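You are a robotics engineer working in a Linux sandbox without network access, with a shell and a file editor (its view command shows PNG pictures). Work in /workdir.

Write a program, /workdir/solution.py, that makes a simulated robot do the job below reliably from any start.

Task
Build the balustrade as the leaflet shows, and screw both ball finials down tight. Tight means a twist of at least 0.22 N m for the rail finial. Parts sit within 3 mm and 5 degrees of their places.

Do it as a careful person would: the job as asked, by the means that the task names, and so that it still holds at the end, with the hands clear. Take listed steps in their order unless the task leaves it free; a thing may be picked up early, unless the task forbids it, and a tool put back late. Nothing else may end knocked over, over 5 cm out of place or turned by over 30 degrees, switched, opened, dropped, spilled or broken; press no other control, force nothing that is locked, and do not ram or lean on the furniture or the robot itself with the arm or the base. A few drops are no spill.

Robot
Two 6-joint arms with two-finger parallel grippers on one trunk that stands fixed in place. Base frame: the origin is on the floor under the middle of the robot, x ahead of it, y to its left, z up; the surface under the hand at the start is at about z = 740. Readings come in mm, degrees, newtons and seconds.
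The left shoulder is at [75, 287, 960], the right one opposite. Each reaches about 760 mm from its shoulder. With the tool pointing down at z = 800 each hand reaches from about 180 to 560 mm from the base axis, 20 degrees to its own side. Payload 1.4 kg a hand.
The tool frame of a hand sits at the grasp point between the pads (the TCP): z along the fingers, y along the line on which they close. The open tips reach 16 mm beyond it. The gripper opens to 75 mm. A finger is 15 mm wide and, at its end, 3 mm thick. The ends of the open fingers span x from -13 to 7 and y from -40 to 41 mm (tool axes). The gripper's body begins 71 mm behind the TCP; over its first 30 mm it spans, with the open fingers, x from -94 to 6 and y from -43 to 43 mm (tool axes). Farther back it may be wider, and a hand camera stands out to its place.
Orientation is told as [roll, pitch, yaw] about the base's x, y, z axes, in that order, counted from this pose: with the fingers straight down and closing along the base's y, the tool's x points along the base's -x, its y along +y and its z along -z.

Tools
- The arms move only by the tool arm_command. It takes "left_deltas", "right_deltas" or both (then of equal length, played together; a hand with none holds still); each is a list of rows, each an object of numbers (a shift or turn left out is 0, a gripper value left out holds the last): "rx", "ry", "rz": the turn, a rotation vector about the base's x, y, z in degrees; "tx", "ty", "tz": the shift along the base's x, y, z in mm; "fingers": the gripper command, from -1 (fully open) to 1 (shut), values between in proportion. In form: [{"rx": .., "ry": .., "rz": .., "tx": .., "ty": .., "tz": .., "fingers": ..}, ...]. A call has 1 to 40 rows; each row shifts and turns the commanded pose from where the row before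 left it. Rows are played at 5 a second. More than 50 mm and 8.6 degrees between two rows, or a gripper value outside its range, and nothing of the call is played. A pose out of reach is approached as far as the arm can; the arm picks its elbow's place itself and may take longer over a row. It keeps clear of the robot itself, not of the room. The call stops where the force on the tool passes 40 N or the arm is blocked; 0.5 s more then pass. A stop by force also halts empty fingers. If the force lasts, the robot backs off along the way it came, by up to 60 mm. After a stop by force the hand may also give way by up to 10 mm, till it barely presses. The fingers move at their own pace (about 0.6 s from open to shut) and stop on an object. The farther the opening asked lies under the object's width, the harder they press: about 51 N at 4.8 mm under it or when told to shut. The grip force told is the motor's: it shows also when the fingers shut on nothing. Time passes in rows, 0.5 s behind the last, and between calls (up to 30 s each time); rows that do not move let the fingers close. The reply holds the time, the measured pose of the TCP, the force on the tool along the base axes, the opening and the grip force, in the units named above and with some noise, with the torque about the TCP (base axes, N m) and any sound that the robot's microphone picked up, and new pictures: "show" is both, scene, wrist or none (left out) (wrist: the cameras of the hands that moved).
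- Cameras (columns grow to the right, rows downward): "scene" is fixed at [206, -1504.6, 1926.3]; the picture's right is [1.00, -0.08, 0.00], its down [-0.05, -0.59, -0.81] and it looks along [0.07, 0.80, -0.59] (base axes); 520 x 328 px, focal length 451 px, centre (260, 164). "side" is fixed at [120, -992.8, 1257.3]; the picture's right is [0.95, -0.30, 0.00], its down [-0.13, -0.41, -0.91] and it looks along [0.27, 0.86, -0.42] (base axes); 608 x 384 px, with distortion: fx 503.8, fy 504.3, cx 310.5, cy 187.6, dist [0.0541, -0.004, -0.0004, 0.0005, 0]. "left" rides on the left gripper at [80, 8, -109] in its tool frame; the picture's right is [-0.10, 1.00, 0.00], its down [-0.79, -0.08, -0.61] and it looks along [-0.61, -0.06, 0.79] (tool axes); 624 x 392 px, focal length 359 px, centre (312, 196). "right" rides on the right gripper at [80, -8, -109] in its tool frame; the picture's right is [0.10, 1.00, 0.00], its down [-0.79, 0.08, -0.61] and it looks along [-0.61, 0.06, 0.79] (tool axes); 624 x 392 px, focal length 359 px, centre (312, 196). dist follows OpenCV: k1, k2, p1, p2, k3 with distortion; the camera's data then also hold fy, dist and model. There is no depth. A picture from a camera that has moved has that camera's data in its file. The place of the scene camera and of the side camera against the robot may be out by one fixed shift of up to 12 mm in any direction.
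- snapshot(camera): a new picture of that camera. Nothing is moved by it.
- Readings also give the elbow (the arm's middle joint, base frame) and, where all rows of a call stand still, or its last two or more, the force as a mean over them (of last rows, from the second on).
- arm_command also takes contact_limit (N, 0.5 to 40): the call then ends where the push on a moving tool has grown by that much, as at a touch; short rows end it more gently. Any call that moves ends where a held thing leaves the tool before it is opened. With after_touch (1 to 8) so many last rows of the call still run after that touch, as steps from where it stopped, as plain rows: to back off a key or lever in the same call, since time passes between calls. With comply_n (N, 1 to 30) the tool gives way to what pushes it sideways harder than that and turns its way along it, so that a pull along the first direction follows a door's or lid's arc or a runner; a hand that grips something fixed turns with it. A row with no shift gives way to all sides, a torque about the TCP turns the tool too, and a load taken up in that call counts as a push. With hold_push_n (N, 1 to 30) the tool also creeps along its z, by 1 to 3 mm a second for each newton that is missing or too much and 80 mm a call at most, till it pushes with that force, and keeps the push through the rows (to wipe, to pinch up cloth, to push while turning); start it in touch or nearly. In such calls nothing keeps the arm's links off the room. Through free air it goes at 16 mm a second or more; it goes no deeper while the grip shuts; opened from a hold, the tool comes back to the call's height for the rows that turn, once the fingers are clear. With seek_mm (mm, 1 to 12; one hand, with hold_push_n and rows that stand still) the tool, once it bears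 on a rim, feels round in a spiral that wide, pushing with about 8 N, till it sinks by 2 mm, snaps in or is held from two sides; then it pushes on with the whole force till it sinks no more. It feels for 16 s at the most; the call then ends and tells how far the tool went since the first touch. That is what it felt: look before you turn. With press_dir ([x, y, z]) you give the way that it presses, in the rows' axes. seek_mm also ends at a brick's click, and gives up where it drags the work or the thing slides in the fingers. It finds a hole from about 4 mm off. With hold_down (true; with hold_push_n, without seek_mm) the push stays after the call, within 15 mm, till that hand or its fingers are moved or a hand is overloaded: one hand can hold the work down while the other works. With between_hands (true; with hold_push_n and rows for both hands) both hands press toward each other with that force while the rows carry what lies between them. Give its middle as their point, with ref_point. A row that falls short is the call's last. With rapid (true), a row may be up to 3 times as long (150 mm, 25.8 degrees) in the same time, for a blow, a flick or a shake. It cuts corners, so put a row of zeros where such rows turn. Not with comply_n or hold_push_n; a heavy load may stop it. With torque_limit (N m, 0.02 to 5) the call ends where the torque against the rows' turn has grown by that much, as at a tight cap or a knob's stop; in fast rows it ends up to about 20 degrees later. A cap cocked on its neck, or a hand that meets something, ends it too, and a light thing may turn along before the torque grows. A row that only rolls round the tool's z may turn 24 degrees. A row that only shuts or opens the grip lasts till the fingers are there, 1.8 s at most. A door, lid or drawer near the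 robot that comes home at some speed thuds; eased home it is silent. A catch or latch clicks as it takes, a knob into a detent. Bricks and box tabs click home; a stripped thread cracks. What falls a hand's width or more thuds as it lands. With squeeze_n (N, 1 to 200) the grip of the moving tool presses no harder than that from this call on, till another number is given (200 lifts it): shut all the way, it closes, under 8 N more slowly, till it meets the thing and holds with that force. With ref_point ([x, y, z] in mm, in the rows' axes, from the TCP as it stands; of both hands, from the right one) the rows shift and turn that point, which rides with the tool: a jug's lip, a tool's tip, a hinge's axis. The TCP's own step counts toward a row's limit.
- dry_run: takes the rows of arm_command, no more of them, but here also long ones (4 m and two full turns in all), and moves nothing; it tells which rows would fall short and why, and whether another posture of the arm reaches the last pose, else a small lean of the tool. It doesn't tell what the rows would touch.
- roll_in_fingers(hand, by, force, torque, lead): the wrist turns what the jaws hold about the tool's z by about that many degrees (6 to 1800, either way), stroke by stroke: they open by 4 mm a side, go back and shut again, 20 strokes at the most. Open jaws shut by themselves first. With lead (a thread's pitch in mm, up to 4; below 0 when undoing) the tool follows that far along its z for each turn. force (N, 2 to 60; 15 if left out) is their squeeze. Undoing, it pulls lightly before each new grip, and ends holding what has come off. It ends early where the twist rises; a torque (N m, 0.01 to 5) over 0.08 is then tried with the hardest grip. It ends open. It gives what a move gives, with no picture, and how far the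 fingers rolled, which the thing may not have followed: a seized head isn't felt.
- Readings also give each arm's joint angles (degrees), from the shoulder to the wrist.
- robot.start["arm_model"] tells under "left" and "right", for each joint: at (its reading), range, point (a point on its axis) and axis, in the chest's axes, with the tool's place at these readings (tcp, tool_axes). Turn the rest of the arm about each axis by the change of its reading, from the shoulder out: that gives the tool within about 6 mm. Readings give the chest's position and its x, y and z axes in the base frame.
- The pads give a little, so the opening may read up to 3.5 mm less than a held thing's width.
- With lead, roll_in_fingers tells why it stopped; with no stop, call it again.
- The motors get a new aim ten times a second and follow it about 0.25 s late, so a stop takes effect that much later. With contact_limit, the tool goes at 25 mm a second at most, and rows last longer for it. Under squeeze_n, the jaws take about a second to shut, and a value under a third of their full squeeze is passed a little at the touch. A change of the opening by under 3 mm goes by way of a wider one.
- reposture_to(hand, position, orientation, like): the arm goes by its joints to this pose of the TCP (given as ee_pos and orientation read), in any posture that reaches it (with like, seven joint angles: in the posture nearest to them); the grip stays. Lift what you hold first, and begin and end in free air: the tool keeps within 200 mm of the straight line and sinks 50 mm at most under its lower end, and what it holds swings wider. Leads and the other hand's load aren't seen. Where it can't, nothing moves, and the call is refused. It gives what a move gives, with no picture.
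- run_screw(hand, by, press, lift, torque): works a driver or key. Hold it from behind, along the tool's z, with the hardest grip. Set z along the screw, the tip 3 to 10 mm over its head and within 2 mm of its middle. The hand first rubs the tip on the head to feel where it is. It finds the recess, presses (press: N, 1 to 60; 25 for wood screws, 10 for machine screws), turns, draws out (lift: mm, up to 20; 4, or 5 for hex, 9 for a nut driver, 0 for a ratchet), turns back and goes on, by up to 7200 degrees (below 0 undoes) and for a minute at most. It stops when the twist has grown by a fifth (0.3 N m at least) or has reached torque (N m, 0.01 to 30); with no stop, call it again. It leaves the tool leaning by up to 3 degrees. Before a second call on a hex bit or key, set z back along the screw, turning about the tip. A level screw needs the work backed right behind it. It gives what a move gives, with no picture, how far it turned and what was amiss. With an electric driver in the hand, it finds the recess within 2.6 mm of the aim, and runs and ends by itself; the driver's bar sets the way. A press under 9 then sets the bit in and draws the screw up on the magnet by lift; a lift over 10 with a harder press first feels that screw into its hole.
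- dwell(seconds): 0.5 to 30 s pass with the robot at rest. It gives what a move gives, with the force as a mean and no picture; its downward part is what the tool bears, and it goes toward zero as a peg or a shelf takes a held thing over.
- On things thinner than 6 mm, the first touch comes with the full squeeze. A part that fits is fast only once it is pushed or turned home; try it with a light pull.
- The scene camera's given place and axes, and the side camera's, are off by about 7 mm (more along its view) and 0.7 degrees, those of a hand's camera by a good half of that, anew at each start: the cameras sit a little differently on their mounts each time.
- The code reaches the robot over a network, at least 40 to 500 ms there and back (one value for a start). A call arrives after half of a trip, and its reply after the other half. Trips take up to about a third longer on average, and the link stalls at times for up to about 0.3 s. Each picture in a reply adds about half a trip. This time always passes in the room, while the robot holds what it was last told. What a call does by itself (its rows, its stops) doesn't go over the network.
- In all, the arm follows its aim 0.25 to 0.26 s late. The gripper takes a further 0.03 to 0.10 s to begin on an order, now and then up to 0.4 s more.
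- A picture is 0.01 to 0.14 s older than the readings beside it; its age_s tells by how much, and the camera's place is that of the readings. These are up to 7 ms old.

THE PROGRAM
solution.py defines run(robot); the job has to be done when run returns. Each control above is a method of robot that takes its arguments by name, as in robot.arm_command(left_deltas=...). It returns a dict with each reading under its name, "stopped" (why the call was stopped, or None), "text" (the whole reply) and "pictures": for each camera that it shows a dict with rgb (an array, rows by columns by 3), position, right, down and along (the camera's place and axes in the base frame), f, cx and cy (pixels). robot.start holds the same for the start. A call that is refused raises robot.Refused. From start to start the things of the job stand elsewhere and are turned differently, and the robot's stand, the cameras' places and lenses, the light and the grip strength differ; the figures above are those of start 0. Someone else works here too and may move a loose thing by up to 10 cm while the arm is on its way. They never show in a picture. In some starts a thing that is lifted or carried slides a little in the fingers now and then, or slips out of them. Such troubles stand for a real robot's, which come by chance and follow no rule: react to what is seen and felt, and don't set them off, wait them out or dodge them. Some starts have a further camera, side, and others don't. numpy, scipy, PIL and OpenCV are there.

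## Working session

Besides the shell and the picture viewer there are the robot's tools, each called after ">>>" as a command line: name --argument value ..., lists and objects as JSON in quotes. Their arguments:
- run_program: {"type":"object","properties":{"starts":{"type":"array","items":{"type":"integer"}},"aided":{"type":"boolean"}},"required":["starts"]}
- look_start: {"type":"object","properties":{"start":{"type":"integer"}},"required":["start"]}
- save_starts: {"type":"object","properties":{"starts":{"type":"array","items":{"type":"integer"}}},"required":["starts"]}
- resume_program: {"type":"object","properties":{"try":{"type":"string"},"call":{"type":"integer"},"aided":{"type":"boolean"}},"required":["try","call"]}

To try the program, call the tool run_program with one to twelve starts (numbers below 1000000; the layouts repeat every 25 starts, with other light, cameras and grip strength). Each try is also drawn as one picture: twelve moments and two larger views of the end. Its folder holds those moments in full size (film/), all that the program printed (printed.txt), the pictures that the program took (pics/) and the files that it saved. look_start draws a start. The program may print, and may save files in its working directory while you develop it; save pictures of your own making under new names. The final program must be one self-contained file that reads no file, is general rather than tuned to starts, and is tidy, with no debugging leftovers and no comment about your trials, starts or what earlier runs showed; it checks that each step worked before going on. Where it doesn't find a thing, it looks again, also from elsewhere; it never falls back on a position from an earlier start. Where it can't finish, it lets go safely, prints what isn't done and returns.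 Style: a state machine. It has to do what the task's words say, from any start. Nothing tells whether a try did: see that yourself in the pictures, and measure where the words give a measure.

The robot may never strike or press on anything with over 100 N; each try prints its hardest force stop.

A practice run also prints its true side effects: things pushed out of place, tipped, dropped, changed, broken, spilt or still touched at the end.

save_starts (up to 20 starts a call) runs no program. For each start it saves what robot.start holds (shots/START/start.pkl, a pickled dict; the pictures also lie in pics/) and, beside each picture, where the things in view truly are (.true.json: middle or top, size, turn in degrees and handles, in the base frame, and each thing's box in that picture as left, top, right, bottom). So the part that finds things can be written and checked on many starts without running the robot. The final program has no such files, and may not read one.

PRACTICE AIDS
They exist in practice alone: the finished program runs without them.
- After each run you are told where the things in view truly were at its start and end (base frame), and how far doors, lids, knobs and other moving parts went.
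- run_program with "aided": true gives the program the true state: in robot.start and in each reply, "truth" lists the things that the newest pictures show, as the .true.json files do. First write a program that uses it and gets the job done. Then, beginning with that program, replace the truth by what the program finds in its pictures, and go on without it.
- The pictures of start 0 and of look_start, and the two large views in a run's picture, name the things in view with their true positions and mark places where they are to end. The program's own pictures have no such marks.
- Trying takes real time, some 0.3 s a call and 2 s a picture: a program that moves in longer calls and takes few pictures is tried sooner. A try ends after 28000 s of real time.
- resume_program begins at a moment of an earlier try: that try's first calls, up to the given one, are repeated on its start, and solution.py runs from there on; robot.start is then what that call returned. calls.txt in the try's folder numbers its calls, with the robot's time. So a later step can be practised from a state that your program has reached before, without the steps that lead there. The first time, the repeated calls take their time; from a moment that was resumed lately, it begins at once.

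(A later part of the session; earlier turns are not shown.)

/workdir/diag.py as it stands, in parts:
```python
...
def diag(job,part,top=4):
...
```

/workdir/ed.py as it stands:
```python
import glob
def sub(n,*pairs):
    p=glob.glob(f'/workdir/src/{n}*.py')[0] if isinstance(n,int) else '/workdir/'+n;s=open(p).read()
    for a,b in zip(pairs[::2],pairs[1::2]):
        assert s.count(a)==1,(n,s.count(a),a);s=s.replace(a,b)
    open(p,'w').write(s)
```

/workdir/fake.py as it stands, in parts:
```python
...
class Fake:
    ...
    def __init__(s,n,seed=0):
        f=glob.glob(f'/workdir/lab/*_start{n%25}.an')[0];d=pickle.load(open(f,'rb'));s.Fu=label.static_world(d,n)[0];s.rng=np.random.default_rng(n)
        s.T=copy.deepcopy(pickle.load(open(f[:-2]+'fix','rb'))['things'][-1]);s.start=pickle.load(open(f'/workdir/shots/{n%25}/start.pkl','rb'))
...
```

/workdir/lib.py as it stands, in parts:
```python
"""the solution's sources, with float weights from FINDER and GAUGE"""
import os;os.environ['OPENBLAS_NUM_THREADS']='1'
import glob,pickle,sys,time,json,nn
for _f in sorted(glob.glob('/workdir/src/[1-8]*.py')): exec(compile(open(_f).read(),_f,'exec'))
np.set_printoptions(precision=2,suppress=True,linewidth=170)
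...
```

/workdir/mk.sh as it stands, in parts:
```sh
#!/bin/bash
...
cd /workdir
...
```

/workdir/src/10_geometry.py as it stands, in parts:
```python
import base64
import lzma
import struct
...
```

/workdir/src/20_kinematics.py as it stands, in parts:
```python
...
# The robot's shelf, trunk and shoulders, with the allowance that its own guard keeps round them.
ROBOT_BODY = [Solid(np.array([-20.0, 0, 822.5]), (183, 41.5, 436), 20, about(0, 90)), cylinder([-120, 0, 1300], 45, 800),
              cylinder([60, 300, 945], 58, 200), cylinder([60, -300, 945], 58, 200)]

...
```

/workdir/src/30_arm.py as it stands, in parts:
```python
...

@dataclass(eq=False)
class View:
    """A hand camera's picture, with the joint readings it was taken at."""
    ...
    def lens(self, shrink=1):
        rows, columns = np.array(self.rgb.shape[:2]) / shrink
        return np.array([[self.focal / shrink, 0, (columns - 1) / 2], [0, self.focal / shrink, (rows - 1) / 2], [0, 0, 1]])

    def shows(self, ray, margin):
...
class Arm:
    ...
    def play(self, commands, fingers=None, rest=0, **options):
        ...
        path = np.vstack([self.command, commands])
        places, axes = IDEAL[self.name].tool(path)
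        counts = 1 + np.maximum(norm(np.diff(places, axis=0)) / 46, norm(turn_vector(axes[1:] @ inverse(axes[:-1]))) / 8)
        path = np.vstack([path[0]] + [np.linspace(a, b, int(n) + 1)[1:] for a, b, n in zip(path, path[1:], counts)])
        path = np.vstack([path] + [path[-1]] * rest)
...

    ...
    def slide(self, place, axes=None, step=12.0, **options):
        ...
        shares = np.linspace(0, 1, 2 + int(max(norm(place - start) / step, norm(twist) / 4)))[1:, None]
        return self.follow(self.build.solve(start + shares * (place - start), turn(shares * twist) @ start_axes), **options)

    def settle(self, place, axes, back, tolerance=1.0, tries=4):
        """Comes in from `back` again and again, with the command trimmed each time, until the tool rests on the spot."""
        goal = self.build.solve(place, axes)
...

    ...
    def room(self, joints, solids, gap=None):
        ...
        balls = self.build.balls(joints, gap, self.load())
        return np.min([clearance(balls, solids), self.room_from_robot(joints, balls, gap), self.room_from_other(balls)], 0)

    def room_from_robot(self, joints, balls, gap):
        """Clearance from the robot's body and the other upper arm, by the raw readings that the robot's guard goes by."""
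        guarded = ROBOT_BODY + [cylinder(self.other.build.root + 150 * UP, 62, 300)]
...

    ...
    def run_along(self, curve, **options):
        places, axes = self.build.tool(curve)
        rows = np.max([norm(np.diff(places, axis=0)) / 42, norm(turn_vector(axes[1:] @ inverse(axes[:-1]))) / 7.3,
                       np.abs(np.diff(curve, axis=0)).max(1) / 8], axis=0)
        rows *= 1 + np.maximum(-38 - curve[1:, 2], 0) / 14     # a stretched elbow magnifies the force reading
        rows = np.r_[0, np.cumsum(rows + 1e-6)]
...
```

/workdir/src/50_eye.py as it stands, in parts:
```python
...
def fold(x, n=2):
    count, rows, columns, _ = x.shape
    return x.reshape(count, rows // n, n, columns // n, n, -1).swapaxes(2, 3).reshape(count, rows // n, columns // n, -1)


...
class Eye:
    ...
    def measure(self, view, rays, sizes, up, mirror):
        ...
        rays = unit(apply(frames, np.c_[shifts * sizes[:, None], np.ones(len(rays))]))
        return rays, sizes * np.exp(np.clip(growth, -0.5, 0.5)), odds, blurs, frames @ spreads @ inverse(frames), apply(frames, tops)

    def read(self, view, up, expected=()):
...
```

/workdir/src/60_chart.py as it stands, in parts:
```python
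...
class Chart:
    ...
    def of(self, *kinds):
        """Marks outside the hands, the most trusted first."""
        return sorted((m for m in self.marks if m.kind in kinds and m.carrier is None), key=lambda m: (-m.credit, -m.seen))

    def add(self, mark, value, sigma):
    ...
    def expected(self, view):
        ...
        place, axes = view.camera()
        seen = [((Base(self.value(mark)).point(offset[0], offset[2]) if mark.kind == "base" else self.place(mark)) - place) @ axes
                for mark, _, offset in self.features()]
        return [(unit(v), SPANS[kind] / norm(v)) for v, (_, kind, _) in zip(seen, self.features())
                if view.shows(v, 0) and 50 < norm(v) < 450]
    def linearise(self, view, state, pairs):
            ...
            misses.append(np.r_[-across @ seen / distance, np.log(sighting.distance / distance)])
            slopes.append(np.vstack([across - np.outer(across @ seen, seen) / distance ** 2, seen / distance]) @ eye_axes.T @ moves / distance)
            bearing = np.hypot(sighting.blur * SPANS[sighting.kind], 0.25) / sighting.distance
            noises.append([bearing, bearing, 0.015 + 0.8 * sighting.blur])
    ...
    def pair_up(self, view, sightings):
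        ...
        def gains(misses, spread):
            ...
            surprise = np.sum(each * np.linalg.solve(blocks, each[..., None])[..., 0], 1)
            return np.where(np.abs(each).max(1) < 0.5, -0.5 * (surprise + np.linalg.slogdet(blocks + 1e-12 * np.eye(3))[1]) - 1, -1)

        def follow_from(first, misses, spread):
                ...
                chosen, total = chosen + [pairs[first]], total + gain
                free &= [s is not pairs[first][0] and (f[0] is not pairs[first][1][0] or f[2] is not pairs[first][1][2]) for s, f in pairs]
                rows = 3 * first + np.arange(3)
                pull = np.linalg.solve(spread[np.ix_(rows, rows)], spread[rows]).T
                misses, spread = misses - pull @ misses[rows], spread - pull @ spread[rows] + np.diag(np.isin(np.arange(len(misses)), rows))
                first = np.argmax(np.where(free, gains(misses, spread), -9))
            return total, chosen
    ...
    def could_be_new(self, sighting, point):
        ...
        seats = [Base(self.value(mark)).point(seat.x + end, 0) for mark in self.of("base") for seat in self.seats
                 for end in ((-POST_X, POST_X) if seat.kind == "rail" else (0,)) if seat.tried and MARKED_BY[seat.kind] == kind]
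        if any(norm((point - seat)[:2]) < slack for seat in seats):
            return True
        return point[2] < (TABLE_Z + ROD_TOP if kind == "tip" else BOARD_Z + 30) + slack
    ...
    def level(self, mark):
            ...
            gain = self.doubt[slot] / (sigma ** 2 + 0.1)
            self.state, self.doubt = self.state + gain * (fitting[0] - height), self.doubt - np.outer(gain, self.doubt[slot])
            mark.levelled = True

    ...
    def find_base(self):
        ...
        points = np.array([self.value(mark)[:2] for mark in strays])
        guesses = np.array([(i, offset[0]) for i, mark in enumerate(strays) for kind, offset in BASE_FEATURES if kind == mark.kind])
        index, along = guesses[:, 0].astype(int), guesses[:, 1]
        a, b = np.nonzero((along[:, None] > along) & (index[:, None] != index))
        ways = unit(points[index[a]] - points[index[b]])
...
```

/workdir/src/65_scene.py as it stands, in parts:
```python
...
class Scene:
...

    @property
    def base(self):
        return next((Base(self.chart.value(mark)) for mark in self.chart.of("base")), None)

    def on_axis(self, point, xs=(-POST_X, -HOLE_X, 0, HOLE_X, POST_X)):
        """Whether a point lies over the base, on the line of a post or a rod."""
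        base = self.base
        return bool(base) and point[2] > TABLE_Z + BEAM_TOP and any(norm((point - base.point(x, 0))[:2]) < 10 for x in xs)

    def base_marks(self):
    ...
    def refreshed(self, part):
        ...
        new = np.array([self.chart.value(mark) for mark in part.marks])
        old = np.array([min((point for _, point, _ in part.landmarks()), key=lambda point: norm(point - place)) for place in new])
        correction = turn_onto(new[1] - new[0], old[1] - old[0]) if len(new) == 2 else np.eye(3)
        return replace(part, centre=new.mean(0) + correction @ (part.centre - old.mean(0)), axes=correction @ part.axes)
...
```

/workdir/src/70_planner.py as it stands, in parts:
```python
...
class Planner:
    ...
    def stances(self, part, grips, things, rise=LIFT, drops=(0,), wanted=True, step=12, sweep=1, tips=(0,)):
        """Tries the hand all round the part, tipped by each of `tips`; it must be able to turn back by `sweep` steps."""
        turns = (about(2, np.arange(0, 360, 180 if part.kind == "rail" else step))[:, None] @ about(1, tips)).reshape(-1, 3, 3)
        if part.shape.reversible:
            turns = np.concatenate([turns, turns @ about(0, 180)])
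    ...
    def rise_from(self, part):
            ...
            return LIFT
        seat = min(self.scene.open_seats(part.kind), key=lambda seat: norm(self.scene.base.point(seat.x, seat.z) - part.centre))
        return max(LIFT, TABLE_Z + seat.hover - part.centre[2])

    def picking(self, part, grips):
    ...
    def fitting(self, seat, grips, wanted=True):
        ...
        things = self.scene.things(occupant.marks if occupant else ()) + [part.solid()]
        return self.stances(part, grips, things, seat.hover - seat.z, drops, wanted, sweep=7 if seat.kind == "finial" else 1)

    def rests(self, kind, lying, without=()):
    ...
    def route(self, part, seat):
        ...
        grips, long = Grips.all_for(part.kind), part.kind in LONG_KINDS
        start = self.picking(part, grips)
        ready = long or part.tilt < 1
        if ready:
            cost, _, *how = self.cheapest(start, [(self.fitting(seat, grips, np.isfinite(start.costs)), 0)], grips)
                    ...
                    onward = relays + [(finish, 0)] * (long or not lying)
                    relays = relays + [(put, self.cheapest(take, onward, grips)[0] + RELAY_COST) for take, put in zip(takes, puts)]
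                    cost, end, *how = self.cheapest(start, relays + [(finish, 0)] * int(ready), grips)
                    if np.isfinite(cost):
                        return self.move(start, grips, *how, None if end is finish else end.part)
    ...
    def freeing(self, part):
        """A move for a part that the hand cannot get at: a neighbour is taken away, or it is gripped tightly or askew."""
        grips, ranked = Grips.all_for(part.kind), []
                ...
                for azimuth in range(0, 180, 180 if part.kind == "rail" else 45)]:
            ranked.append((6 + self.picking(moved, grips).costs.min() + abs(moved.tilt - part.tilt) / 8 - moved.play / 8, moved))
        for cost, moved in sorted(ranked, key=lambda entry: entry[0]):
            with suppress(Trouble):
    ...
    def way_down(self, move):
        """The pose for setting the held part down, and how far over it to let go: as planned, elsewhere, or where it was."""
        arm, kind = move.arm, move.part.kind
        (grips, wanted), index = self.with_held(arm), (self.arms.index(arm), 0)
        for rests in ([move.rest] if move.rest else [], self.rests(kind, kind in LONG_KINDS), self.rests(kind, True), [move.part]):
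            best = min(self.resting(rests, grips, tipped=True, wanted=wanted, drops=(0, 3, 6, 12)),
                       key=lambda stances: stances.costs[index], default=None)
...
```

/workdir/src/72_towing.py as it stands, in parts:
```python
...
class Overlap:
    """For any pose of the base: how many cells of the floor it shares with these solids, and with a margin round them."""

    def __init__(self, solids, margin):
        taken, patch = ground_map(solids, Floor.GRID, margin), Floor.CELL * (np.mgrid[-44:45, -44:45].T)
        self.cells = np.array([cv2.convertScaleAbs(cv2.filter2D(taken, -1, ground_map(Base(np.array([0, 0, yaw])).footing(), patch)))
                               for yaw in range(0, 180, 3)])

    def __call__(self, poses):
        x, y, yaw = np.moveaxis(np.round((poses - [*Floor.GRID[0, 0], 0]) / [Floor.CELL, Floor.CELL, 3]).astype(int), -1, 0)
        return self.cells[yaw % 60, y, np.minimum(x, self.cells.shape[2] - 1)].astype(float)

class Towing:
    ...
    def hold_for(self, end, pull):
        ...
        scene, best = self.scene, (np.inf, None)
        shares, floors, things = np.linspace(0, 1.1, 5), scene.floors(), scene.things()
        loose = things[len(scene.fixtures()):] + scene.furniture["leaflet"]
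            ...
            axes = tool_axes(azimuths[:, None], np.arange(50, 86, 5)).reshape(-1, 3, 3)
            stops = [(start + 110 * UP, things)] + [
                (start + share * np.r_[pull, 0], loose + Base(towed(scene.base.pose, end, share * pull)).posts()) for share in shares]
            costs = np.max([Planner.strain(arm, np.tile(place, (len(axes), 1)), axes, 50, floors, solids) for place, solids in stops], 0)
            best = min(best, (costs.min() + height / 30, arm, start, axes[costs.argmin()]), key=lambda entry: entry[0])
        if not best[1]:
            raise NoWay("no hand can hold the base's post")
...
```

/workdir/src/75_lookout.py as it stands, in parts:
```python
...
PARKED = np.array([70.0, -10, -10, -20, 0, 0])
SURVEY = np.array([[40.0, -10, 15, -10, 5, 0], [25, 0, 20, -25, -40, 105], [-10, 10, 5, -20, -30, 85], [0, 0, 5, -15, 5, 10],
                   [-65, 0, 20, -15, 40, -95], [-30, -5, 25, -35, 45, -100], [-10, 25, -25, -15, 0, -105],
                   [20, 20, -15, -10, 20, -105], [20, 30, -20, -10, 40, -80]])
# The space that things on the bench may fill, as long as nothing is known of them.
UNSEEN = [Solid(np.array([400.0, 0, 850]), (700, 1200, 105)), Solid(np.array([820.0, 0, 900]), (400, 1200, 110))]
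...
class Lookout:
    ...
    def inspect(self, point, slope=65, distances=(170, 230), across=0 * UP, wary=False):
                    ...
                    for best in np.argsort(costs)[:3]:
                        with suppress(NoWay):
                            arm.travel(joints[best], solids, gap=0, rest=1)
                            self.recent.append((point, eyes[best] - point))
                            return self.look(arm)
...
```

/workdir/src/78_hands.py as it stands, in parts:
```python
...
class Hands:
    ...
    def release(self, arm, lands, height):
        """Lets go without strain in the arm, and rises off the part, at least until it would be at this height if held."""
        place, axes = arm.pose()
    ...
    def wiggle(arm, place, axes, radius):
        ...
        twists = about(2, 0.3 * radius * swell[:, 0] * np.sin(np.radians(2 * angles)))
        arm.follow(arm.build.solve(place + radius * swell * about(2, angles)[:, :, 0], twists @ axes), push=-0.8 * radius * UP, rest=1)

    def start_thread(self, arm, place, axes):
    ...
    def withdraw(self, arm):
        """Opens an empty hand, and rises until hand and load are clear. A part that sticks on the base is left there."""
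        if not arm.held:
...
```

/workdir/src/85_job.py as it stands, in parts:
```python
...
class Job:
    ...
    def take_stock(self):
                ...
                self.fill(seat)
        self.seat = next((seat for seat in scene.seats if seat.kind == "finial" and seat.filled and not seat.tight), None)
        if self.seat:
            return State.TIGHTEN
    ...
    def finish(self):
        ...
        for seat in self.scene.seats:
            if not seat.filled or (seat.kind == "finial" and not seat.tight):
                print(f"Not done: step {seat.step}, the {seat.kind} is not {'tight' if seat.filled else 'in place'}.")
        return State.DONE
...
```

```bash
cd /workdir && cp -r src /tmp/src_before_tidy && cat > /tmp/e2.py <<'E'
import sys;sys.path.insert(0,'/workdir')
from ed import sub
sub(10,'import base64\n','''"""Builds the balustrade of the leaflet and screws both finials down, run by a state machine (Job, near the end).

Two small nets (Eye) find the parts in the hand cameras' pictures. A Kalman filter (Chart) joins the sightings, and so
also learns where the arms truly are. The Planner chooses grips, by way of rests where a part has to be turned over or
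handed on; Towing brings a base that stands too far off within reach; Hands holds the skills. Each step is checked in
new pictures before the next begins. Units are mm, degrees and newtons, in the robot's base frame.
"""

import base64
''')
sub(20,'''about(0, 90)), cylinder([-120, 0, 1300], 45, 800),
              cylinder([60, 300, 945], 58, 200), cylinder([60, -300, 945], 58, 200)]''','''about(0, 90)),
              cylinder([-120, 0, 1300], 45, 800), cylinder([60, 300, 945], 58, 200), cylinder([60, -300, 945], 58, 200)]''')
sub(30,'''        rows, columns = np.array(self.rgb.shape[:2]) / shrink
        return np.array([[self.focal / shrink, 0, (columns - 1) / 2], [0, self.focal / shrink, (rows - 1) / 2], [0, 0, 1]])
''','''        focal, rows, columns = np.r_[self.focal, self.rgb.shape[:2]] / shrink
        return np.array([[focal, 0, (columns - 1) / 2], [0, focal, (rows - 1) / 2], [0, 0, 1]])
''',
'''@dataclass(eq=False)
class View:''','''def steps_along(places, axes):
    """The shifts and the turn vectors from each pose of a series to the next."""
    return np.diff(places, axis=0), turn_vector(axes[1:] @ inverse(axes[:-1]))


@dataclass(eq=False)
class View:''',
'''        places, axes = IDEAL[self.name].tool(path)
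        counts = 1 + np.maximum(norm(np.diff(places, axis=0)) / 46, norm(turn_vector(axes[1:] @ inverse(axes[:-1]))) / 8)
''','''        shifts, twists = steps_along(*IDEAL[self.name].tool(path))
        counts = 1 + np.maximum(norm(shifts) / 46, norm(twists) / 8)
''',
'''        places, axes = IDEAL[self.name].tool(path)
        steps = np.c_[np.diff(places, axis=0), turn_vector(axes[1:] @ inverse(axes[:-1]))]
''','''        steps = np.hstack(steps_along(*IDEAL[self.name].tool(path)))
''',
'''        rows = np.max([norm(np.diff(places, axis=0)) / 42, norm(turn_vector(axes[1:] @ inverse(axes[:-1]))) / 7.3,
                       np.abs(np.diff(curve, axis=0)).max(1) / 8], axis=0)
''','''        shifts, twists = steps_along(places, axes)
        rows = np.max([norm(shifts) / 42, norm(twists) / 7.3, np.abs(np.diff(curve, axis=0)).max(1) / 8], axis=0)
''',
'''        return self.follow(self.build.solve(start + shares * (place - start), turn(shares * twist) @ start_axes), **options)
''','''        goals = self.build.solve(start + shares * (place - start), turn(shares * twist) @ start_axes)
        return self.follow(goals, **options)
''',
'Comes in from `back` again and again, with the command trimmed each time, until the tool rests on the spot.','Comes in from `back` again and again, trimming the command each time, until the tool rests on the spot.',
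'''        return np.min([clearance(balls, solids), self.room_from_robot(joints, balls, gap), self.room_from_other(balls)], 0)
''','''        own = np.minimum(self.room_from_robot(joints, balls, gap), self.room_from_other(balls))
        return np.minimum(clearance(balls, solids), own)
''',
"Clearance from the robot's body and the other upper arm, by the raw readings that the robot's guard goes by.","Clearance from the robot's body and the other upper arm, by the raw readings that its guard goes by.")
sub(50,'''    return x.reshape(count, rows // n, n, columns // n, n, -1).swapaxes(2, 3).reshape(count, rows // n, columns // n, -1)
''','''    cells = x.reshape(count, rows // n, n, columns // n, n, -1).swapaxes(2, 3)
    return cells.reshape(count, rows // n, columns // n, -1)
''',
'''        return rays, sizes * np.exp(np.clip(growth, -0.5, 0.5)), odds, blurs, frames @ spreads @ inverse(frames), apply(frames, tops)
''','''        sizes = sizes * np.exp(np.clip(growth, -0.5, 0.5))
        return rays, sizes, odds, blurs, frames @ spreads @ inverse(frames), apply(frames, tops)
''')
sub(60,'''        return sorted((m for m in self.marks if m.kind in kinds and m.carrier is None), key=lambda m: (-m.credit, -m.seen))
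''','''        marks = [mark for mark in self.marks if mark.kind in kinds and mark.carrier is None]
        return sorted(marks, key=lambda mark: (-mark.credit, -mark.seen))
''',
'''        seen = [((Base(self.value(mark)).point(offset[0], offset[2]) if mark.kind == "base" else self.place(mark)) - place) @ axes
                for mark, _, offset in self.features()]
''','''        points = [Base(self.value(mark)).point(offset[0], offset[2]) if mark.kind == "base" else self.place(mark)
                  for mark, _, offset in self.features()]
        seen = [(point - place) @ axes for point in points]
''',
'''            slopes.append(np.vstack([across - np.outer(across @ seen, seen) / distance ** 2, seen / distance]) @ eye_axes.T @ moves / distance)
''','''            by_seen = np.vstack([across - np.outer(across @ seen, seen) / distance ** 2, seen / distance]) / distance
            slopes.append(by_seen @ eye_axes.T @ moves)
''',
'''            return np.where(np.abs(each).max(1) < 0.5, -0.5 * (surprise + np.linalg.slogdet(blocks + 1e-12 * np.eye(3))[1]) - 1, -1)
''','''            vagueness = np.linalg.slogdet(blocks + 1e-12 * np.eye(3))[1]
            return np.where(np.abs(each).max(1) < 0.5, -0.5 * (surprise + vagueness) - 1, -1)
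''',
'''                free &= [s is not pairs[first][0] and (f[0] is not pairs[first][1][0] or f[2] is not pairs[first][1][2]) for s, f in pairs]
''','''                sighting, (mark, _, offset) = pairs[first]
                free &= [s is not sighting and (f[0] is not mark or f[2] is not offset) for s, f in pairs]
''',
'''                misses, spread = misses - pull @ misses[rows], spread - pull @ spread[rows] + np.diag(np.isin(np.arange(len(misses)), rows))
''','''                misses = misses - pull @ misses[rows]
                spread = spread - pull @ spread[rows] + np.diag(np.isin(np.arange(len(misses)), rows))
''',
'''                 for end in ((-POST_X, POST_X) if seat.kind == "rail" else (0,)) if seat.tried and MARKED_BY[seat.kind] == kind]
''','''                 if seat.tried and MARKED_BY[seat.kind] == kind
                 for end in ((-POST_X, POST_X) if seat.kind == "rail" else (0,))]
''',
'''            self.state, self.doubt = self.state + gain * (fitting[0] - height), self.doubt - np.outer(gain, self.doubt[slot])
''','''            self.state = self.state + gain * (fitting[0] - height)
            self.doubt = self.doubt - np.outer(gain, self.doubt[slot])
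''',
'''        guesses = np.array([(i, offset[0]) for i, mark in enumerate(strays) for kind, offset in BASE_FEATURES if kind == mark.kind])
''','''        guesses = np.array([(i, offset[0]) for i, mark in enumerate(strays)
                            for kind, offset in BASE_FEATURES if kind == mark.kind])
''')
sub(65,'''        base = self.base
        return bool(base) and point[2] > TABLE_Z + BEAM_TOP and any(norm((point - base.point(x, 0))[:2]) < 10 for x in xs)
''','''        base, raised = self.base, point[2] > TABLE_Z + BEAM_TOP
        return bool(base) and raised and any(norm((point - base.point(x, 0))[:2]) < 10 for x in xs)
''',
'''        old = np.array([min((point for _, point, _ in part.landmarks()), key=lambda point: norm(point - place)) for place in new])
''','''        landmarks = np.array([point for _, point, _ in part.landmarks()])
        old = landmarks[norm(new[:, None] - landmarks).argmin(1)]
''')
sub(70,'Tries the hand all round the part, tipped by each of `tips`; it must be able to turn back by `sweep` steps.','Tries the hand all round the part, tipped by each of `tips`, with room to turn back by `sweep` steps.',
'''        turns = (about(2, np.arange(0, 360, 180 if part.kind == "rail" else step))[:, None] @ about(1, tips)).reshape(-1, 3, 3)
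''','''        azimuths = np.arange(0, 360, 180 if part.kind == "rail" else step)
        turns = (about(2, azimuths)[:, None] @ about(1, tips)).reshape(-1, 3, 3)
''',
'''        seat = min(self.scene.open_seats(part.kind), key=lambda seat: norm(self.scene.base.point(seat.x, seat.z) - part.centre))
        return max(LIFT, TABLE_Z + seat.hover - part.centre[2])
''','''        return max(LIFT, TABLE_Z + self.scene.open_seats(part.kind)[0].hover - part.centre[2])
''',
'''        return self.stances(part, grips, things, seat.hover - seat.z, drops, wanted, sweep=7 if seat.kind == "finial" else 1)
''','''        sweep = 7 if seat.kind == "finial" else 1
        return self.stances(part, grips, things, seat.hover - seat.z, drops, wanted, sweep=sweep)
''',
'''                    relays = relays + [(put, self.cheapest(take, onward, grips)[0] + RELAY_COST) for take, put in zip(takes, puts)]
''','''                    relays = relays + [(put, self.cheapest(take, onward, grips)[0] + RELAY_COST)
                                       for take, put in zip(takes, puts)]
''',
'A move for a part that the hand cannot get at: a neighbour is taken away, or it is gripped tightly or askew.','A move for a part that is hard to get at: a neighbour is taken away, or it is gripped tightly or askew.',
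'''            ranked.append((6 + self.picking(moved, grips).costs.min() + abs(moved.tilt - part.tilt) / 8 - moved.play / 8, moved))
''','''            risk = 6 + (abs(moved.tilt - part.tilt) - moved.play) / 8
            ranked.append((self.picking(moved, grips).costs.min() + risk, moved))
''',
'''        start = self.picking(part, grips)
        ends = [(rest, 2.0 * lying) for lying in {part.kind in LONG_KINDS, part.kind in LONG_KINDS or bool(part.tilt > 50)}
''','''        start, long = self.picking(part, grips), part.kind in LONG_KINDS
        ends = [(rest, 2.0 * lying) for lying in {long, long or bool(part.tilt > 50)}
''',
'The pose for setting the held part down, and how far over it to let go: as planned, elsewhere, or where it was.','Where to set the held part down, and how far over it to let go: as planned, elsewhere, or where it was.',
'''        for rests in ([move.rest] if move.rest else [], self.rests(kind, kind in LONG_KINDS), self.rests(kind, True), [move.part]):
''','''        planned = [move.rest] if move.rest else []
        for rests in (planned, self.rests(kind, kind in LONG_KINDS), self.rests(kind, True), [move.part]):
''')
sub(72,'For any pose of the base: how many cells of the floor it shares with these solids, and with a margin round them.','For any pose of the base: how many cells of the floor it shares with these solids and a margin round them.',
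'''        self.cells = np.array([cv2.convertScaleAbs(cv2.filter2D(taken, -1, ground_map(Base(np.array([0, 0, yaw])).footing(), patch)))
                               for yaw in range(0, 180, 3)])
''','''        prints = [ground_map(Base(np.array([0, 0, yaw])).footing(), patch) for yaw in range(0, 180, 3)]
        self.cells = np.array([cv2.convertScaleAbs(cv2.filter2D(taken, -1, footprint)) for footprint in prints])
''',
'''        x, y, yaw = np.moveaxis(np.round((poses - [*Floor.GRID[0, 0], 0]) / [Floor.CELL, Floor.CELL, 3]).astype(int), -1, 0)
''','''        cells = np.round((poses - [*Floor.GRID[0, 0], 0]) / [Floor.CELL, Floor.CELL, 3]).astype(int)
        x, y, yaw = np.moveaxis(cells, -1, 0)
''',
'''            with suppress(NoWay):
                return (*self.hold_for(end, pull), end, pull), [part for part in parts if clearance(part.balls(), swept) < 10]
''','''            blockers = [part for part in parts if clearance(part.balls(), swept) < 10]
            with suppress(NoWay):
                return (*self.hold_for(end, pull), end, pull), blockers
''',
'''            stops = [(start + 110 * UP, things)] + [
                (start + share * np.r_[pull, 0], loose + Base(towed(scene.base.pose, end, share * pull)).posts()) for share in shares]
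            costs = np.max([Planner.strain(arm, np.tile(place, (len(axes), 1)), axes, 50, floors, solids) for place, solids in stops], 0)
''','''            stops = [(start + 110 * UP, things)] + [
                (start + np.r_[shift, 0], loose + Base(towed(scene.base.pose, end, shift)).posts()) for shift in shifts]
            costs = np.max([Planner.strain(arm, np.tile(place, (len(axes), 1)), axes, 50, floors, solids)
                            for place, solids in stops], 0)
''',
'shares, floors, things = np.linspace(0, 1.1, 5), scene','shifts, floors, things = np.outer(np.linspace(0, 1.1, 5), pull), scene')
sub(75,'''SURVEY = np.array([[40.0, -10, 15, -10, 5, 0], [25, 0, 20, -25, -40, 105], [-10, 10, 5, -20, -30, 85], [0, 0, 5, -15, 5, 10],
                   [-65, 0, 20, -15, 40, -95], [-30, -5, 25, -35, 45, -100], [-10, 25, -25, -15, 0, -105],
                   [20, 20, -15, -10, 20, -105], [20, 30, -20, -10, 40, -80]])
''','''SURVEY = np.array([[40.0, -10, 15, -10, 5, 0], [25, 0, 20, -25, -40, 105], [-10, 10, 5, -20, -30, 85],
                   [0, 0, 5, -15, 5, 10], [-65, 0, 20, -15, 40, -95], [-30, -5, 25, -35, 45, -100],
                   [-10, 25, -25, -15, 0, -105], [20, 20, -15, -10, 20, -105], [20, 30, -20, -10, 40, -80]])
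''')
sub(78,'Lets go without strain in the arm, and rises off the part, at least until it would be at this height if held.','Lets go without strain in the arm, and rises off the part, at least as if to lift it to this height.',
'''        arm.follow(arm.build.solve(place + radius * swell * about(2, angles)[:, :, 0], twists @ axes), push=-0.8 * radius * UP, rest=1)
''','''        circle = place + radius * swell * about(2, angles)[:, :, 0]
        arm.follow(arm.build.solve(circle, twists @ axes), push=-0.8 * radius * UP, rest=1)
''',
'Opens an empty hand, and rises until hand and load are clear. A part that sticks on the base is left there.','Opens an empty hand, and rises until hand and load are clear. A part stuck on the base is left there.')
sub(85,'''        self.seat = next((seat for seat in scene.seats if seat.kind == "finial" and seat.filled and not seat.tight), None)
''','''        self.seat = next((seat for seat in scene.seats if seat.filled and not seat.finished), None)
''',
'''            if not seat.filled or (seat.kind == "finial" and not seat.tight):
''','''            if not seat.finished:
''')
sub(40,'''    @property
    def hover(self):''','''    @property
    def finished(self):
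        return self.filled and (self.tight or self.kind != "finial")

    @property
    def hover(self):''')
E
python3 /tmp/e2.py && awk 'length>120{print substr(FILENAME,5,2)":"FNR":"$0}' src/*.py; timeout 550 python3 fake.py 11 3 2>&1 | cut -c1-500; tail -n1 net/g7.log; which pyflakes ruff flake8 pylint
```

```text
11 seated 16 t 1618 pics 105 cpu 29 base [-31. -14.] P P L55 cover:2.7/11 R50 cover:1.9/59 L50 rod:2.4/-4 L55 rod:2.6/-4 L55 rod:2.3/-4 L60 sleeve:3.1/-5 R55 L55 sleeve:2.2/-5 R50 R60 R30 R30 R55 !TOUCH FIT -3 collar:2.1/-6 R20 R-15 (rest finial up -0) L50 finial:2.4/3 R50
3 seated 16 t 1484 pics 97 cpu 22 base [0. 0.] L-35 cover:1.0/29 R55 cover:2.6/14 L45 rod:1.8/-3 L45 rod:1.6/-3 L50 rod:1.9/-4 L25 cup:0.7/59 L55 sleeve:1.6/-4 R55 sleeve:2.5/-5 L55 urn:1.6/-4 R-35 R20 R35 L55 R40 R55 finial:2.0/2 R45
95 min step 47546 ce 0.1317 hit 0.9706 off 0.0607 scale 0.0419 axis 0.1394which: no pyflakes in (/usr/local/sbin:/usr/local/bin:/usr/sbin:/usr/bin:/sbin:/bin)
which: no ruff in (/usr/local/sbin:/usr/local/bin:/usr/sbin:/usr/bin:/sbin:/bin)
which: no flake8 in (/usr/local/sbin:/usr/local/bin:/usr/sbin:/usr/bin:/sbin:/bin)
which: no pylint in (/usr/local/sbin:/usr/local/bin:/usr/sbin:/usr/bin:/sbin:/bin)
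```

```bash
cd /workdir && time ./mk.sh runs/025_start* 2>&1 | tail -30 | cut -c1-200; cat ev2.py | head -30
```

```text
runs/025_start301 102 gauge [-0.3 -0.1  0.   0.   0.1 -0. ] per view [0.21 0.18 0.13 0.05 0.07 0.06]
runs/025_start305 109 gauge [-0.4  0.5 -0.1  0.  -0.   0.1] per view [0.19 0.29 0.19 0.05 0.04 0.08]
runs/025_start308 60 gauge [-0.8  0.1  0.1 -0.   0.   0. ] per view [0.23 0.26 0.13 0.04 0.04 0.08]
runs/025_start309 124 gauge [-0.5 -0.2 -0.   0.   0.   0.1] per view [0.19 0.25 0.12 0.05 0.06 0.08]
runs/025_start313 111 gauge [-0.3  0.   0.1 -0.   0.1  0.1] per view [0.24 0.22 0.11 0.05 0.06 0.08]
runs/025_start316 122 gauge [-0.  -0.7 -0.1  0.  -0.   0.1] per view [0.2  0.27 0.11 0.05 0.04 0.08]
runs/025_start318 114 gauge [-0.4 -0.4 -0.1  0.   0.   0.1] per view [0.2  0.29 0.15 0.05 0.04 0.07]
runs/025_start319 118 gauge [ 0.5  0.2  0.3 -0.   0.   0.2] per view [0.2  0.17 0.11 0.04 0.04 0.07]
runs/025_start321 32 gauge [ 0.5 -1.1 -0.1  0.  -0.   0. ] per view [0.4  0.25 0.18 0.05 0.06 0.11]
runs/025_start322 110 gauge [-0.6 -0.  -0.2  0.   0.   0. ] per view [0.15 0.19 0.13 0.05 0.06 0.07]
runs/025_start323 116 gauge [ 0.1  0.2 -0.1  0.   0.   0.1] per view [0.23 0.21 0.13 0.06 0.06 0.08]
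runs/025_start324 105 gauge [-0.5 -0.4  0.   0.   0.   0. ] per view [0.21 0.22 0.15 0.05 0.04 0.07]
"""ev2.py files.ix : detection by role and kind"""
from lib import *
import collections
D=nn.Data(sys.argv[1:]);eye=Eye();r=np.random.default_rng(0);st=collections.defaultdict(list);fp=collections.Counter();step=int(os.environ.get('STEP',1));N=0;bad=[]
for e in D.I[::step]:
    im,ids=D.read(e);T=e['T'].astype(float);d=norm(T[:,1:4]);v=View(None,im,359.4,None,None);K=[nn.CL[int(k)] for k in T[:,0]];N+=1
    vis=[i for i in range(len(T)) if v.shows(T[i,1:4],5) and 50<d[i]<450];S=eye.read(v,e['up'],[(unit(T[i,1:4]+r.normal(0,1.5,3)),SPANS[K[i]]/d[i]) for i in vis])
    for i in vis:
        full=(SPANS[K[i]]/d[i]*180)**2*nn_FULL[K[i]] if 0 else None
        a=(ids==32+i).sum()+.5*(ids==160+i).sum()
        if a<.5*(SPANS[K[i]]/d[i]*180)**2*(.5 if K[i] in('hole','eye','tip','stud') else 1) or d[i]>330 or T[i,7]==0: continue
        m=[s for s in S if s.kind==K[i] and norm(np.cross(T[i,1:4],s.ray))<8 and s.quality>.4];role=e['role'][i]
        key=(role if role!='moved' else 'still',K[i] if role in('own','helped','seated') else 'part' if K[i] in ROUND_KINDS else K[i])
        st[key].append((norm(np.cross(T[i,1:4],m[0].ray)),m[0].distance/d[i]-1,m[0].blur*SPANS[K[i]]) if m else (np.nan,)*3)
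    for s in S:
        if s.quality>.5 and s.distance<600 and not any(K[i]==s.kind and norm(np.cross(T[i,1:4],s.ray))<12 for i in range(len(T))): fp[s.kind]+=1;bad.append((e['file'],e['call'],s))
for k in sorted(st):
    a=np.array(st[k]);ok=np.isfinite(a[:,0]);b=a[ok] if ok.any() else a;print('%-7s %-8s n %4d found %.2f  off %.1f p90 %.1f  dist%% %+.1f sd %.1f blur %.1f'%(*k,len(a),ok.mean(),np.median(b[:,0]),np.percentile(b[:,0],90),100*np.mean(b[:,1]),100*np.std(b[:,1]),np.median(b[:,2])))
print(N,'false',dict(fp));pickle.dump([(f,c,s.kind,s.ray,s.distance,s.quality) for f,c,s in bad],open('/tmp/bad.pkl','wb'))
real	2m22.498s
user	2m15.575s
sys	0m7.100s
```

```bash
cd /workdir && while ! grep -q done net/g7.log; do sleep 10; done; tail -n2 net/g7.log; python3 ev3.py 'lab/025*.ix' net/g6.npy net/g7.npy
```

```text
110 min step 53232 ce 0.1205 hit 0.9746 off 0.0585 scale 0.0402 axis 0.1310
done 53419
net/g6.npy
  cover   usual n 496 miss  0.2% sense  0.0% ang  2.1/ 4.6 off 0.023 | odd n  26 miss  3.8% sense  0.0% ang  4.0/11.5 off 0.020 |
  sleeve  usual n 414 miss  0.2% sense  0.0% ang  2.0/ 5.0 off 0.023 | odd n  23 miss  0.0% sense  0.0% ang  2.1/ 6.5 off 0.035 |
  cup     usual n 218 miss  0.9% sense  0.0% ang  2.0/ 4.5 off 0.022 | odd n  27 miss  0.0% sense  0.0% ang  3.9/ 6.9 off 0.029 |
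  bead    usual n 208 miss  0.0% sense  0.0% ang  1.8/ 4.0 off 0.017 | odd n  22 miss  0.0% sense  0.0% ang  1.5/ 3.4 off 0.019 |
  urn     usual n 193 miss  1.0% sense  0.5% ang  2.4/ 5.0 off 0.028 | odd n  68 miss  0.0% sense  1.5% ang  3.8/ 9.3 off 0.034 |
  collar  usual n 203 miss  0.0% sense  0.0% ang  1.9/ 4.5 off 0.017 |
  finial  usual n 290 miss  0.3% sense  0.0% ang  3.3/ 8.8 off 0.022 | odd n  44 miss  0.0% sense  2.3% ang  7.6/55.9 off 0.026 |
net/g7.npy
  cover   usual n 496 miss  0.8% sense  0.0% ang  1.8/ 4.6 off 0.024 | odd n  26 miss  0.0% sense  0.0% ang  3.0/ 8.2 off 0.021 |
  sleeve  usual n 414 miss  0.0% sense  0.0% ang  1.9/ 4.7 off 0.024 | odd n  23 miss  0.0% sense  0.0% ang  2.5/ 4.2 off 0.031 |
  cup     usual n 218 miss  1.4% sense  0.0% ang  2.1/ 5.2 off 0.021 | odd n  27 miss  0.0% sense  0.0% ang  3.7/ 8.5 off 0.033 |
  bead    usual n 208 miss  0.0% sense  0.0% ang  1.7/ 3.6 off 0.017 | odd n  22 miss  0.0% sense  0.0% ang  1.7/ 4.4 off 0.021 |
  urn     usual n 193 miss  0.0% sense  1.0% ang  2.1/ 5.2 off 0.029 | odd n  68 miss  1.5% sense  2.9% ang  3.4/ 9.6 off 0.030 |
  collar  usual n 203 miss  0.0% sense  0.0% ang  1.8/ 4.3 off 0.020 |
  finial  usual n 290 miss  0.0% sense  0.0% ang  3.2/ 9.1 off 0.024 | odd n  44 miss  2.3% sense  2.3% ang  6.7/57.6 off 0.029 |
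```

```bash
cd /workdir && (STEP=2 python3 ev2.py lab/025*.ix > /tmp/a.txt &  STEP=2 FINDER=net/f5.npy GAUGE=net/g7.npy python3 ev2.py lab/025*.ix > /tmp/b.txt; wait); paste <(cut -c1-78 /tmp/a.txt) <(cut -c24-78 /tmp/b.txt); tail -n1 /tmp/a.txt /tmp/b.txt
```

```text
helped  eye      n   10 found 0.90  off 2.9 p90 4.2  dist% +3.4 sd 7.7 blur 1.	 found 0.80  off 2.6 p90 5.0  dist% +3.6 sd 5.0 blur 1.
helped  tip      n   14 found 0.86  off 0.8 p90 1.2  dist% +0.7 sd 3.6 blur 0.	 found 0.79  off 0.6 p90 1.5  dist% +1.3 sd 4.8 blur 0.
own     bead     n    6 found 1.00  off 0.5 p90 0.9  dist% -0.5 sd 0.9 blur 0.	 found 1.00  off 0.5 p90 0.8  dist% +0.5 sd 0.5 blur 0.
own     collar   n   10 found 1.00  off 0.5 p90 0.8  dist% -0.2 sd 1.1 blur 0.	 found 1.00  off 0.6 p90 0.9  dist% +0.3 sd 1.3 blur 0.
own     cover    n   17 found 1.00  off 0.6 p90 1.3  dist% -0.4 sd 2.1 blur 0.	 found 1.00  off 0.8 p90 1.5  dist% +0.1 sd 3.4 blur 0.
own     cup      n   12 found 1.00  off 0.8 p90 1.5  dist% -0.8 sd 1.1 blur 0.	 found 1.00  off 0.7 p90 1.2  dist% +0.3 sd 1.5 blur 0.
own     eye      n    5 found 1.00  off 1.8 p90 2.5  dist% +3.7 sd 13.5 blur 0	 found 1.00  off 2.2 p90 2.8  dist% +4.3 sd 6.6 blur 0.
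own     finial   n    9 found 1.00  off 0.5 p90 0.8  dist% -0.2 sd 2.1 blur 0.	 found 1.00  off 0.7 p90 0.9  dist% -0.9 sd 1.9 blur 0.
own     sleeve   n   15 found 0.87  off 0.8 p90 1.5  dist% +0.2 sd 4.5 blur 0.	 found 1.00  off 0.6 p90 1.3  dist% +1.1 sd 5.2 blur 0.
own     tip      n   18 found 1.00  off 0.6 p90 1.4  dist% -0.5 sd 3.5 blur 0.	 found 1.00  off 0.7 p90 1.3  dist% +3.1 sd 3.5 blur 0.
own     urn      n    4 found 1.00  off 0.8 p90 1.3  dist% -1.2 sd 2.9 blur 0.	 found 1.00  off 0.7 p90 1.2  dist% -0.8 sd 2.7 blur 0.
seated  bead     n   54 found 0.98  off 0.4 p90 0.9  dist% -0.2 sd 4.5 blur 0.	 found 0.96  off 0.4 p90 0.8  dist% -0.3 sd 1.8 blur 0.
seated  collar   n   37 found 1.00  off 0.4 p90 0.8  dist% +0.1 sd 2.8 blur 0.	 found 1.00  off 0.5 p90 0.9  dist% +0.4 sd 3.2 blur 0.
seated  cover    n   98 found 0.97  off 0.6 p90 1.6  dist% -0.2 sd 4.1 blur 0.	 found 0.98  off 0.6 p90 1.9  dist% +0.6 sd 3.8 blur 0.
seated  cup      n   39 found 0.95  off 0.8 p90 1.4  dist% +0.8 sd 5.2 blur 0.	 found 0.95  off 0.6 p90 1.4  dist% +1.6 sd 3.2 blur 0.
seated  eye      n   24 found 0.83  off 0.7 p90 1.2  dist% +1.5 sd 4.8 blur 0.	 found 0.83  off 0.7 p90 1.4  dist% +2.0 sd 2.8 blur 0.
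seated  finial   n   13 found 1.00  off 0.7 p90 1.0  dist% +0.6 sd 2.3 blur 0.	 found 1.00  off 0.5 p90 1.1  dist% -0.5 sd 1.9 blur 0.
seated  sleeve   n   67 found 0.96  off 0.6 p90 1.6  dist% +0.3 sd 3.4 blur 0.	 found 0.97  off 0.7 p90 1.3  dist% +0.3 sd 4.2 blur 0.
seated  tip      n  189 found 0.90  off 0.4 p90 1.1  dist% +3.7 sd 8.0 blur 0.	 found 0.92  off 0.4 p90 1.1  dist% +4.0 sd 6.9 blur 0.
seated  urn      n   42 found 0.95  off 1.0 p90 1.6  dist% +1.5 sd 2.9 blur 0.	 found 0.98  off 1.0 p90 2.0  dist% +2.6 sd 10.4 blur 0
still   eye      n   55 found 0.87  off 0.5 p90 1.0  dist% +0.4 sd 3.1 blur 0.	 found 0.89  off 0.5 p90 1.1  dist% +1.6 sd 6.1 blur 0.
still   hole     n   47 found 1.00  off 0.2 p90 0.4  dist% -0.1 sd 3.7 blur 0.	 found 1.00  off 0.2 p90 0.5  dist% +1.1 sd 3.1 blur 0.
still   part     n  367 found 0.96  off 0.4 p90 1.0  dist% +0.4 sd 3.8 blur 0.	 found 0.97  off 0.5 p90 1.1  dist% +0.6 sd 3.8 blur 0.
still   shoulder n  162 found 0.95  off 0.5 p90 1.3  dist% +2.7 sd 5.5 blur 0.	 found 0.94  off 0.5 p90 1.2  dist% +2.3 sd 5.4 blur 0.
still   stud     n  194 found 0.91  off 0.3 p90 1.0  dist% -0.6 sd 4.8 blur 0.	 found 0.91  off 0.4 p90 0.9  dist% +0.1 sd 5.4 blur 0.
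still   tip      n  113 found 0.92  off 0.3 p90 0.7  dist% +2.3 sd 4.8 blur 0.	 found 0.94  off 0.3 p90 0.7  dist% +2.1 sd 4.8 blur 0.
612 false {'shoulder': 5, 'stud': 9, 'tip': 21, 'collar': 6, 'cover': 5, 'urn'	7, 'stud': 14, 'tip': 20, 'collar': 6, 'cover': 3, 'urn
==> /tmp/a.txt <==
612 false {'shoulder': 5, 'stud': 9, 'tip': 21, 'collar': 6, 'cover': 5, 'urn': 3, 'sleeve': 5, 'hole': 2, 'eye': 9, 'finial': 19, 'cup': 2}

==> /tmp/b.txt <==
612 false {'shoulder': 7, 'stud': 14, 'tip': 20, 'collar': 6, 'cover': 3, 'urn': 2, 'sleeve': 4, 'eye': 8, 'hole': 2, 'finial': 18, 'cup': 1, 'bead': 1}
```

```bash
cd /workdir && ln -sf f5.npy net/finder.npy && python3 build.py dev x2.py ODD=0 MAXT=15 TMAX=3300 && python3 -c "
import ast;ast.parse(open('solution.py').read())"
```

```text
636737 chars
```

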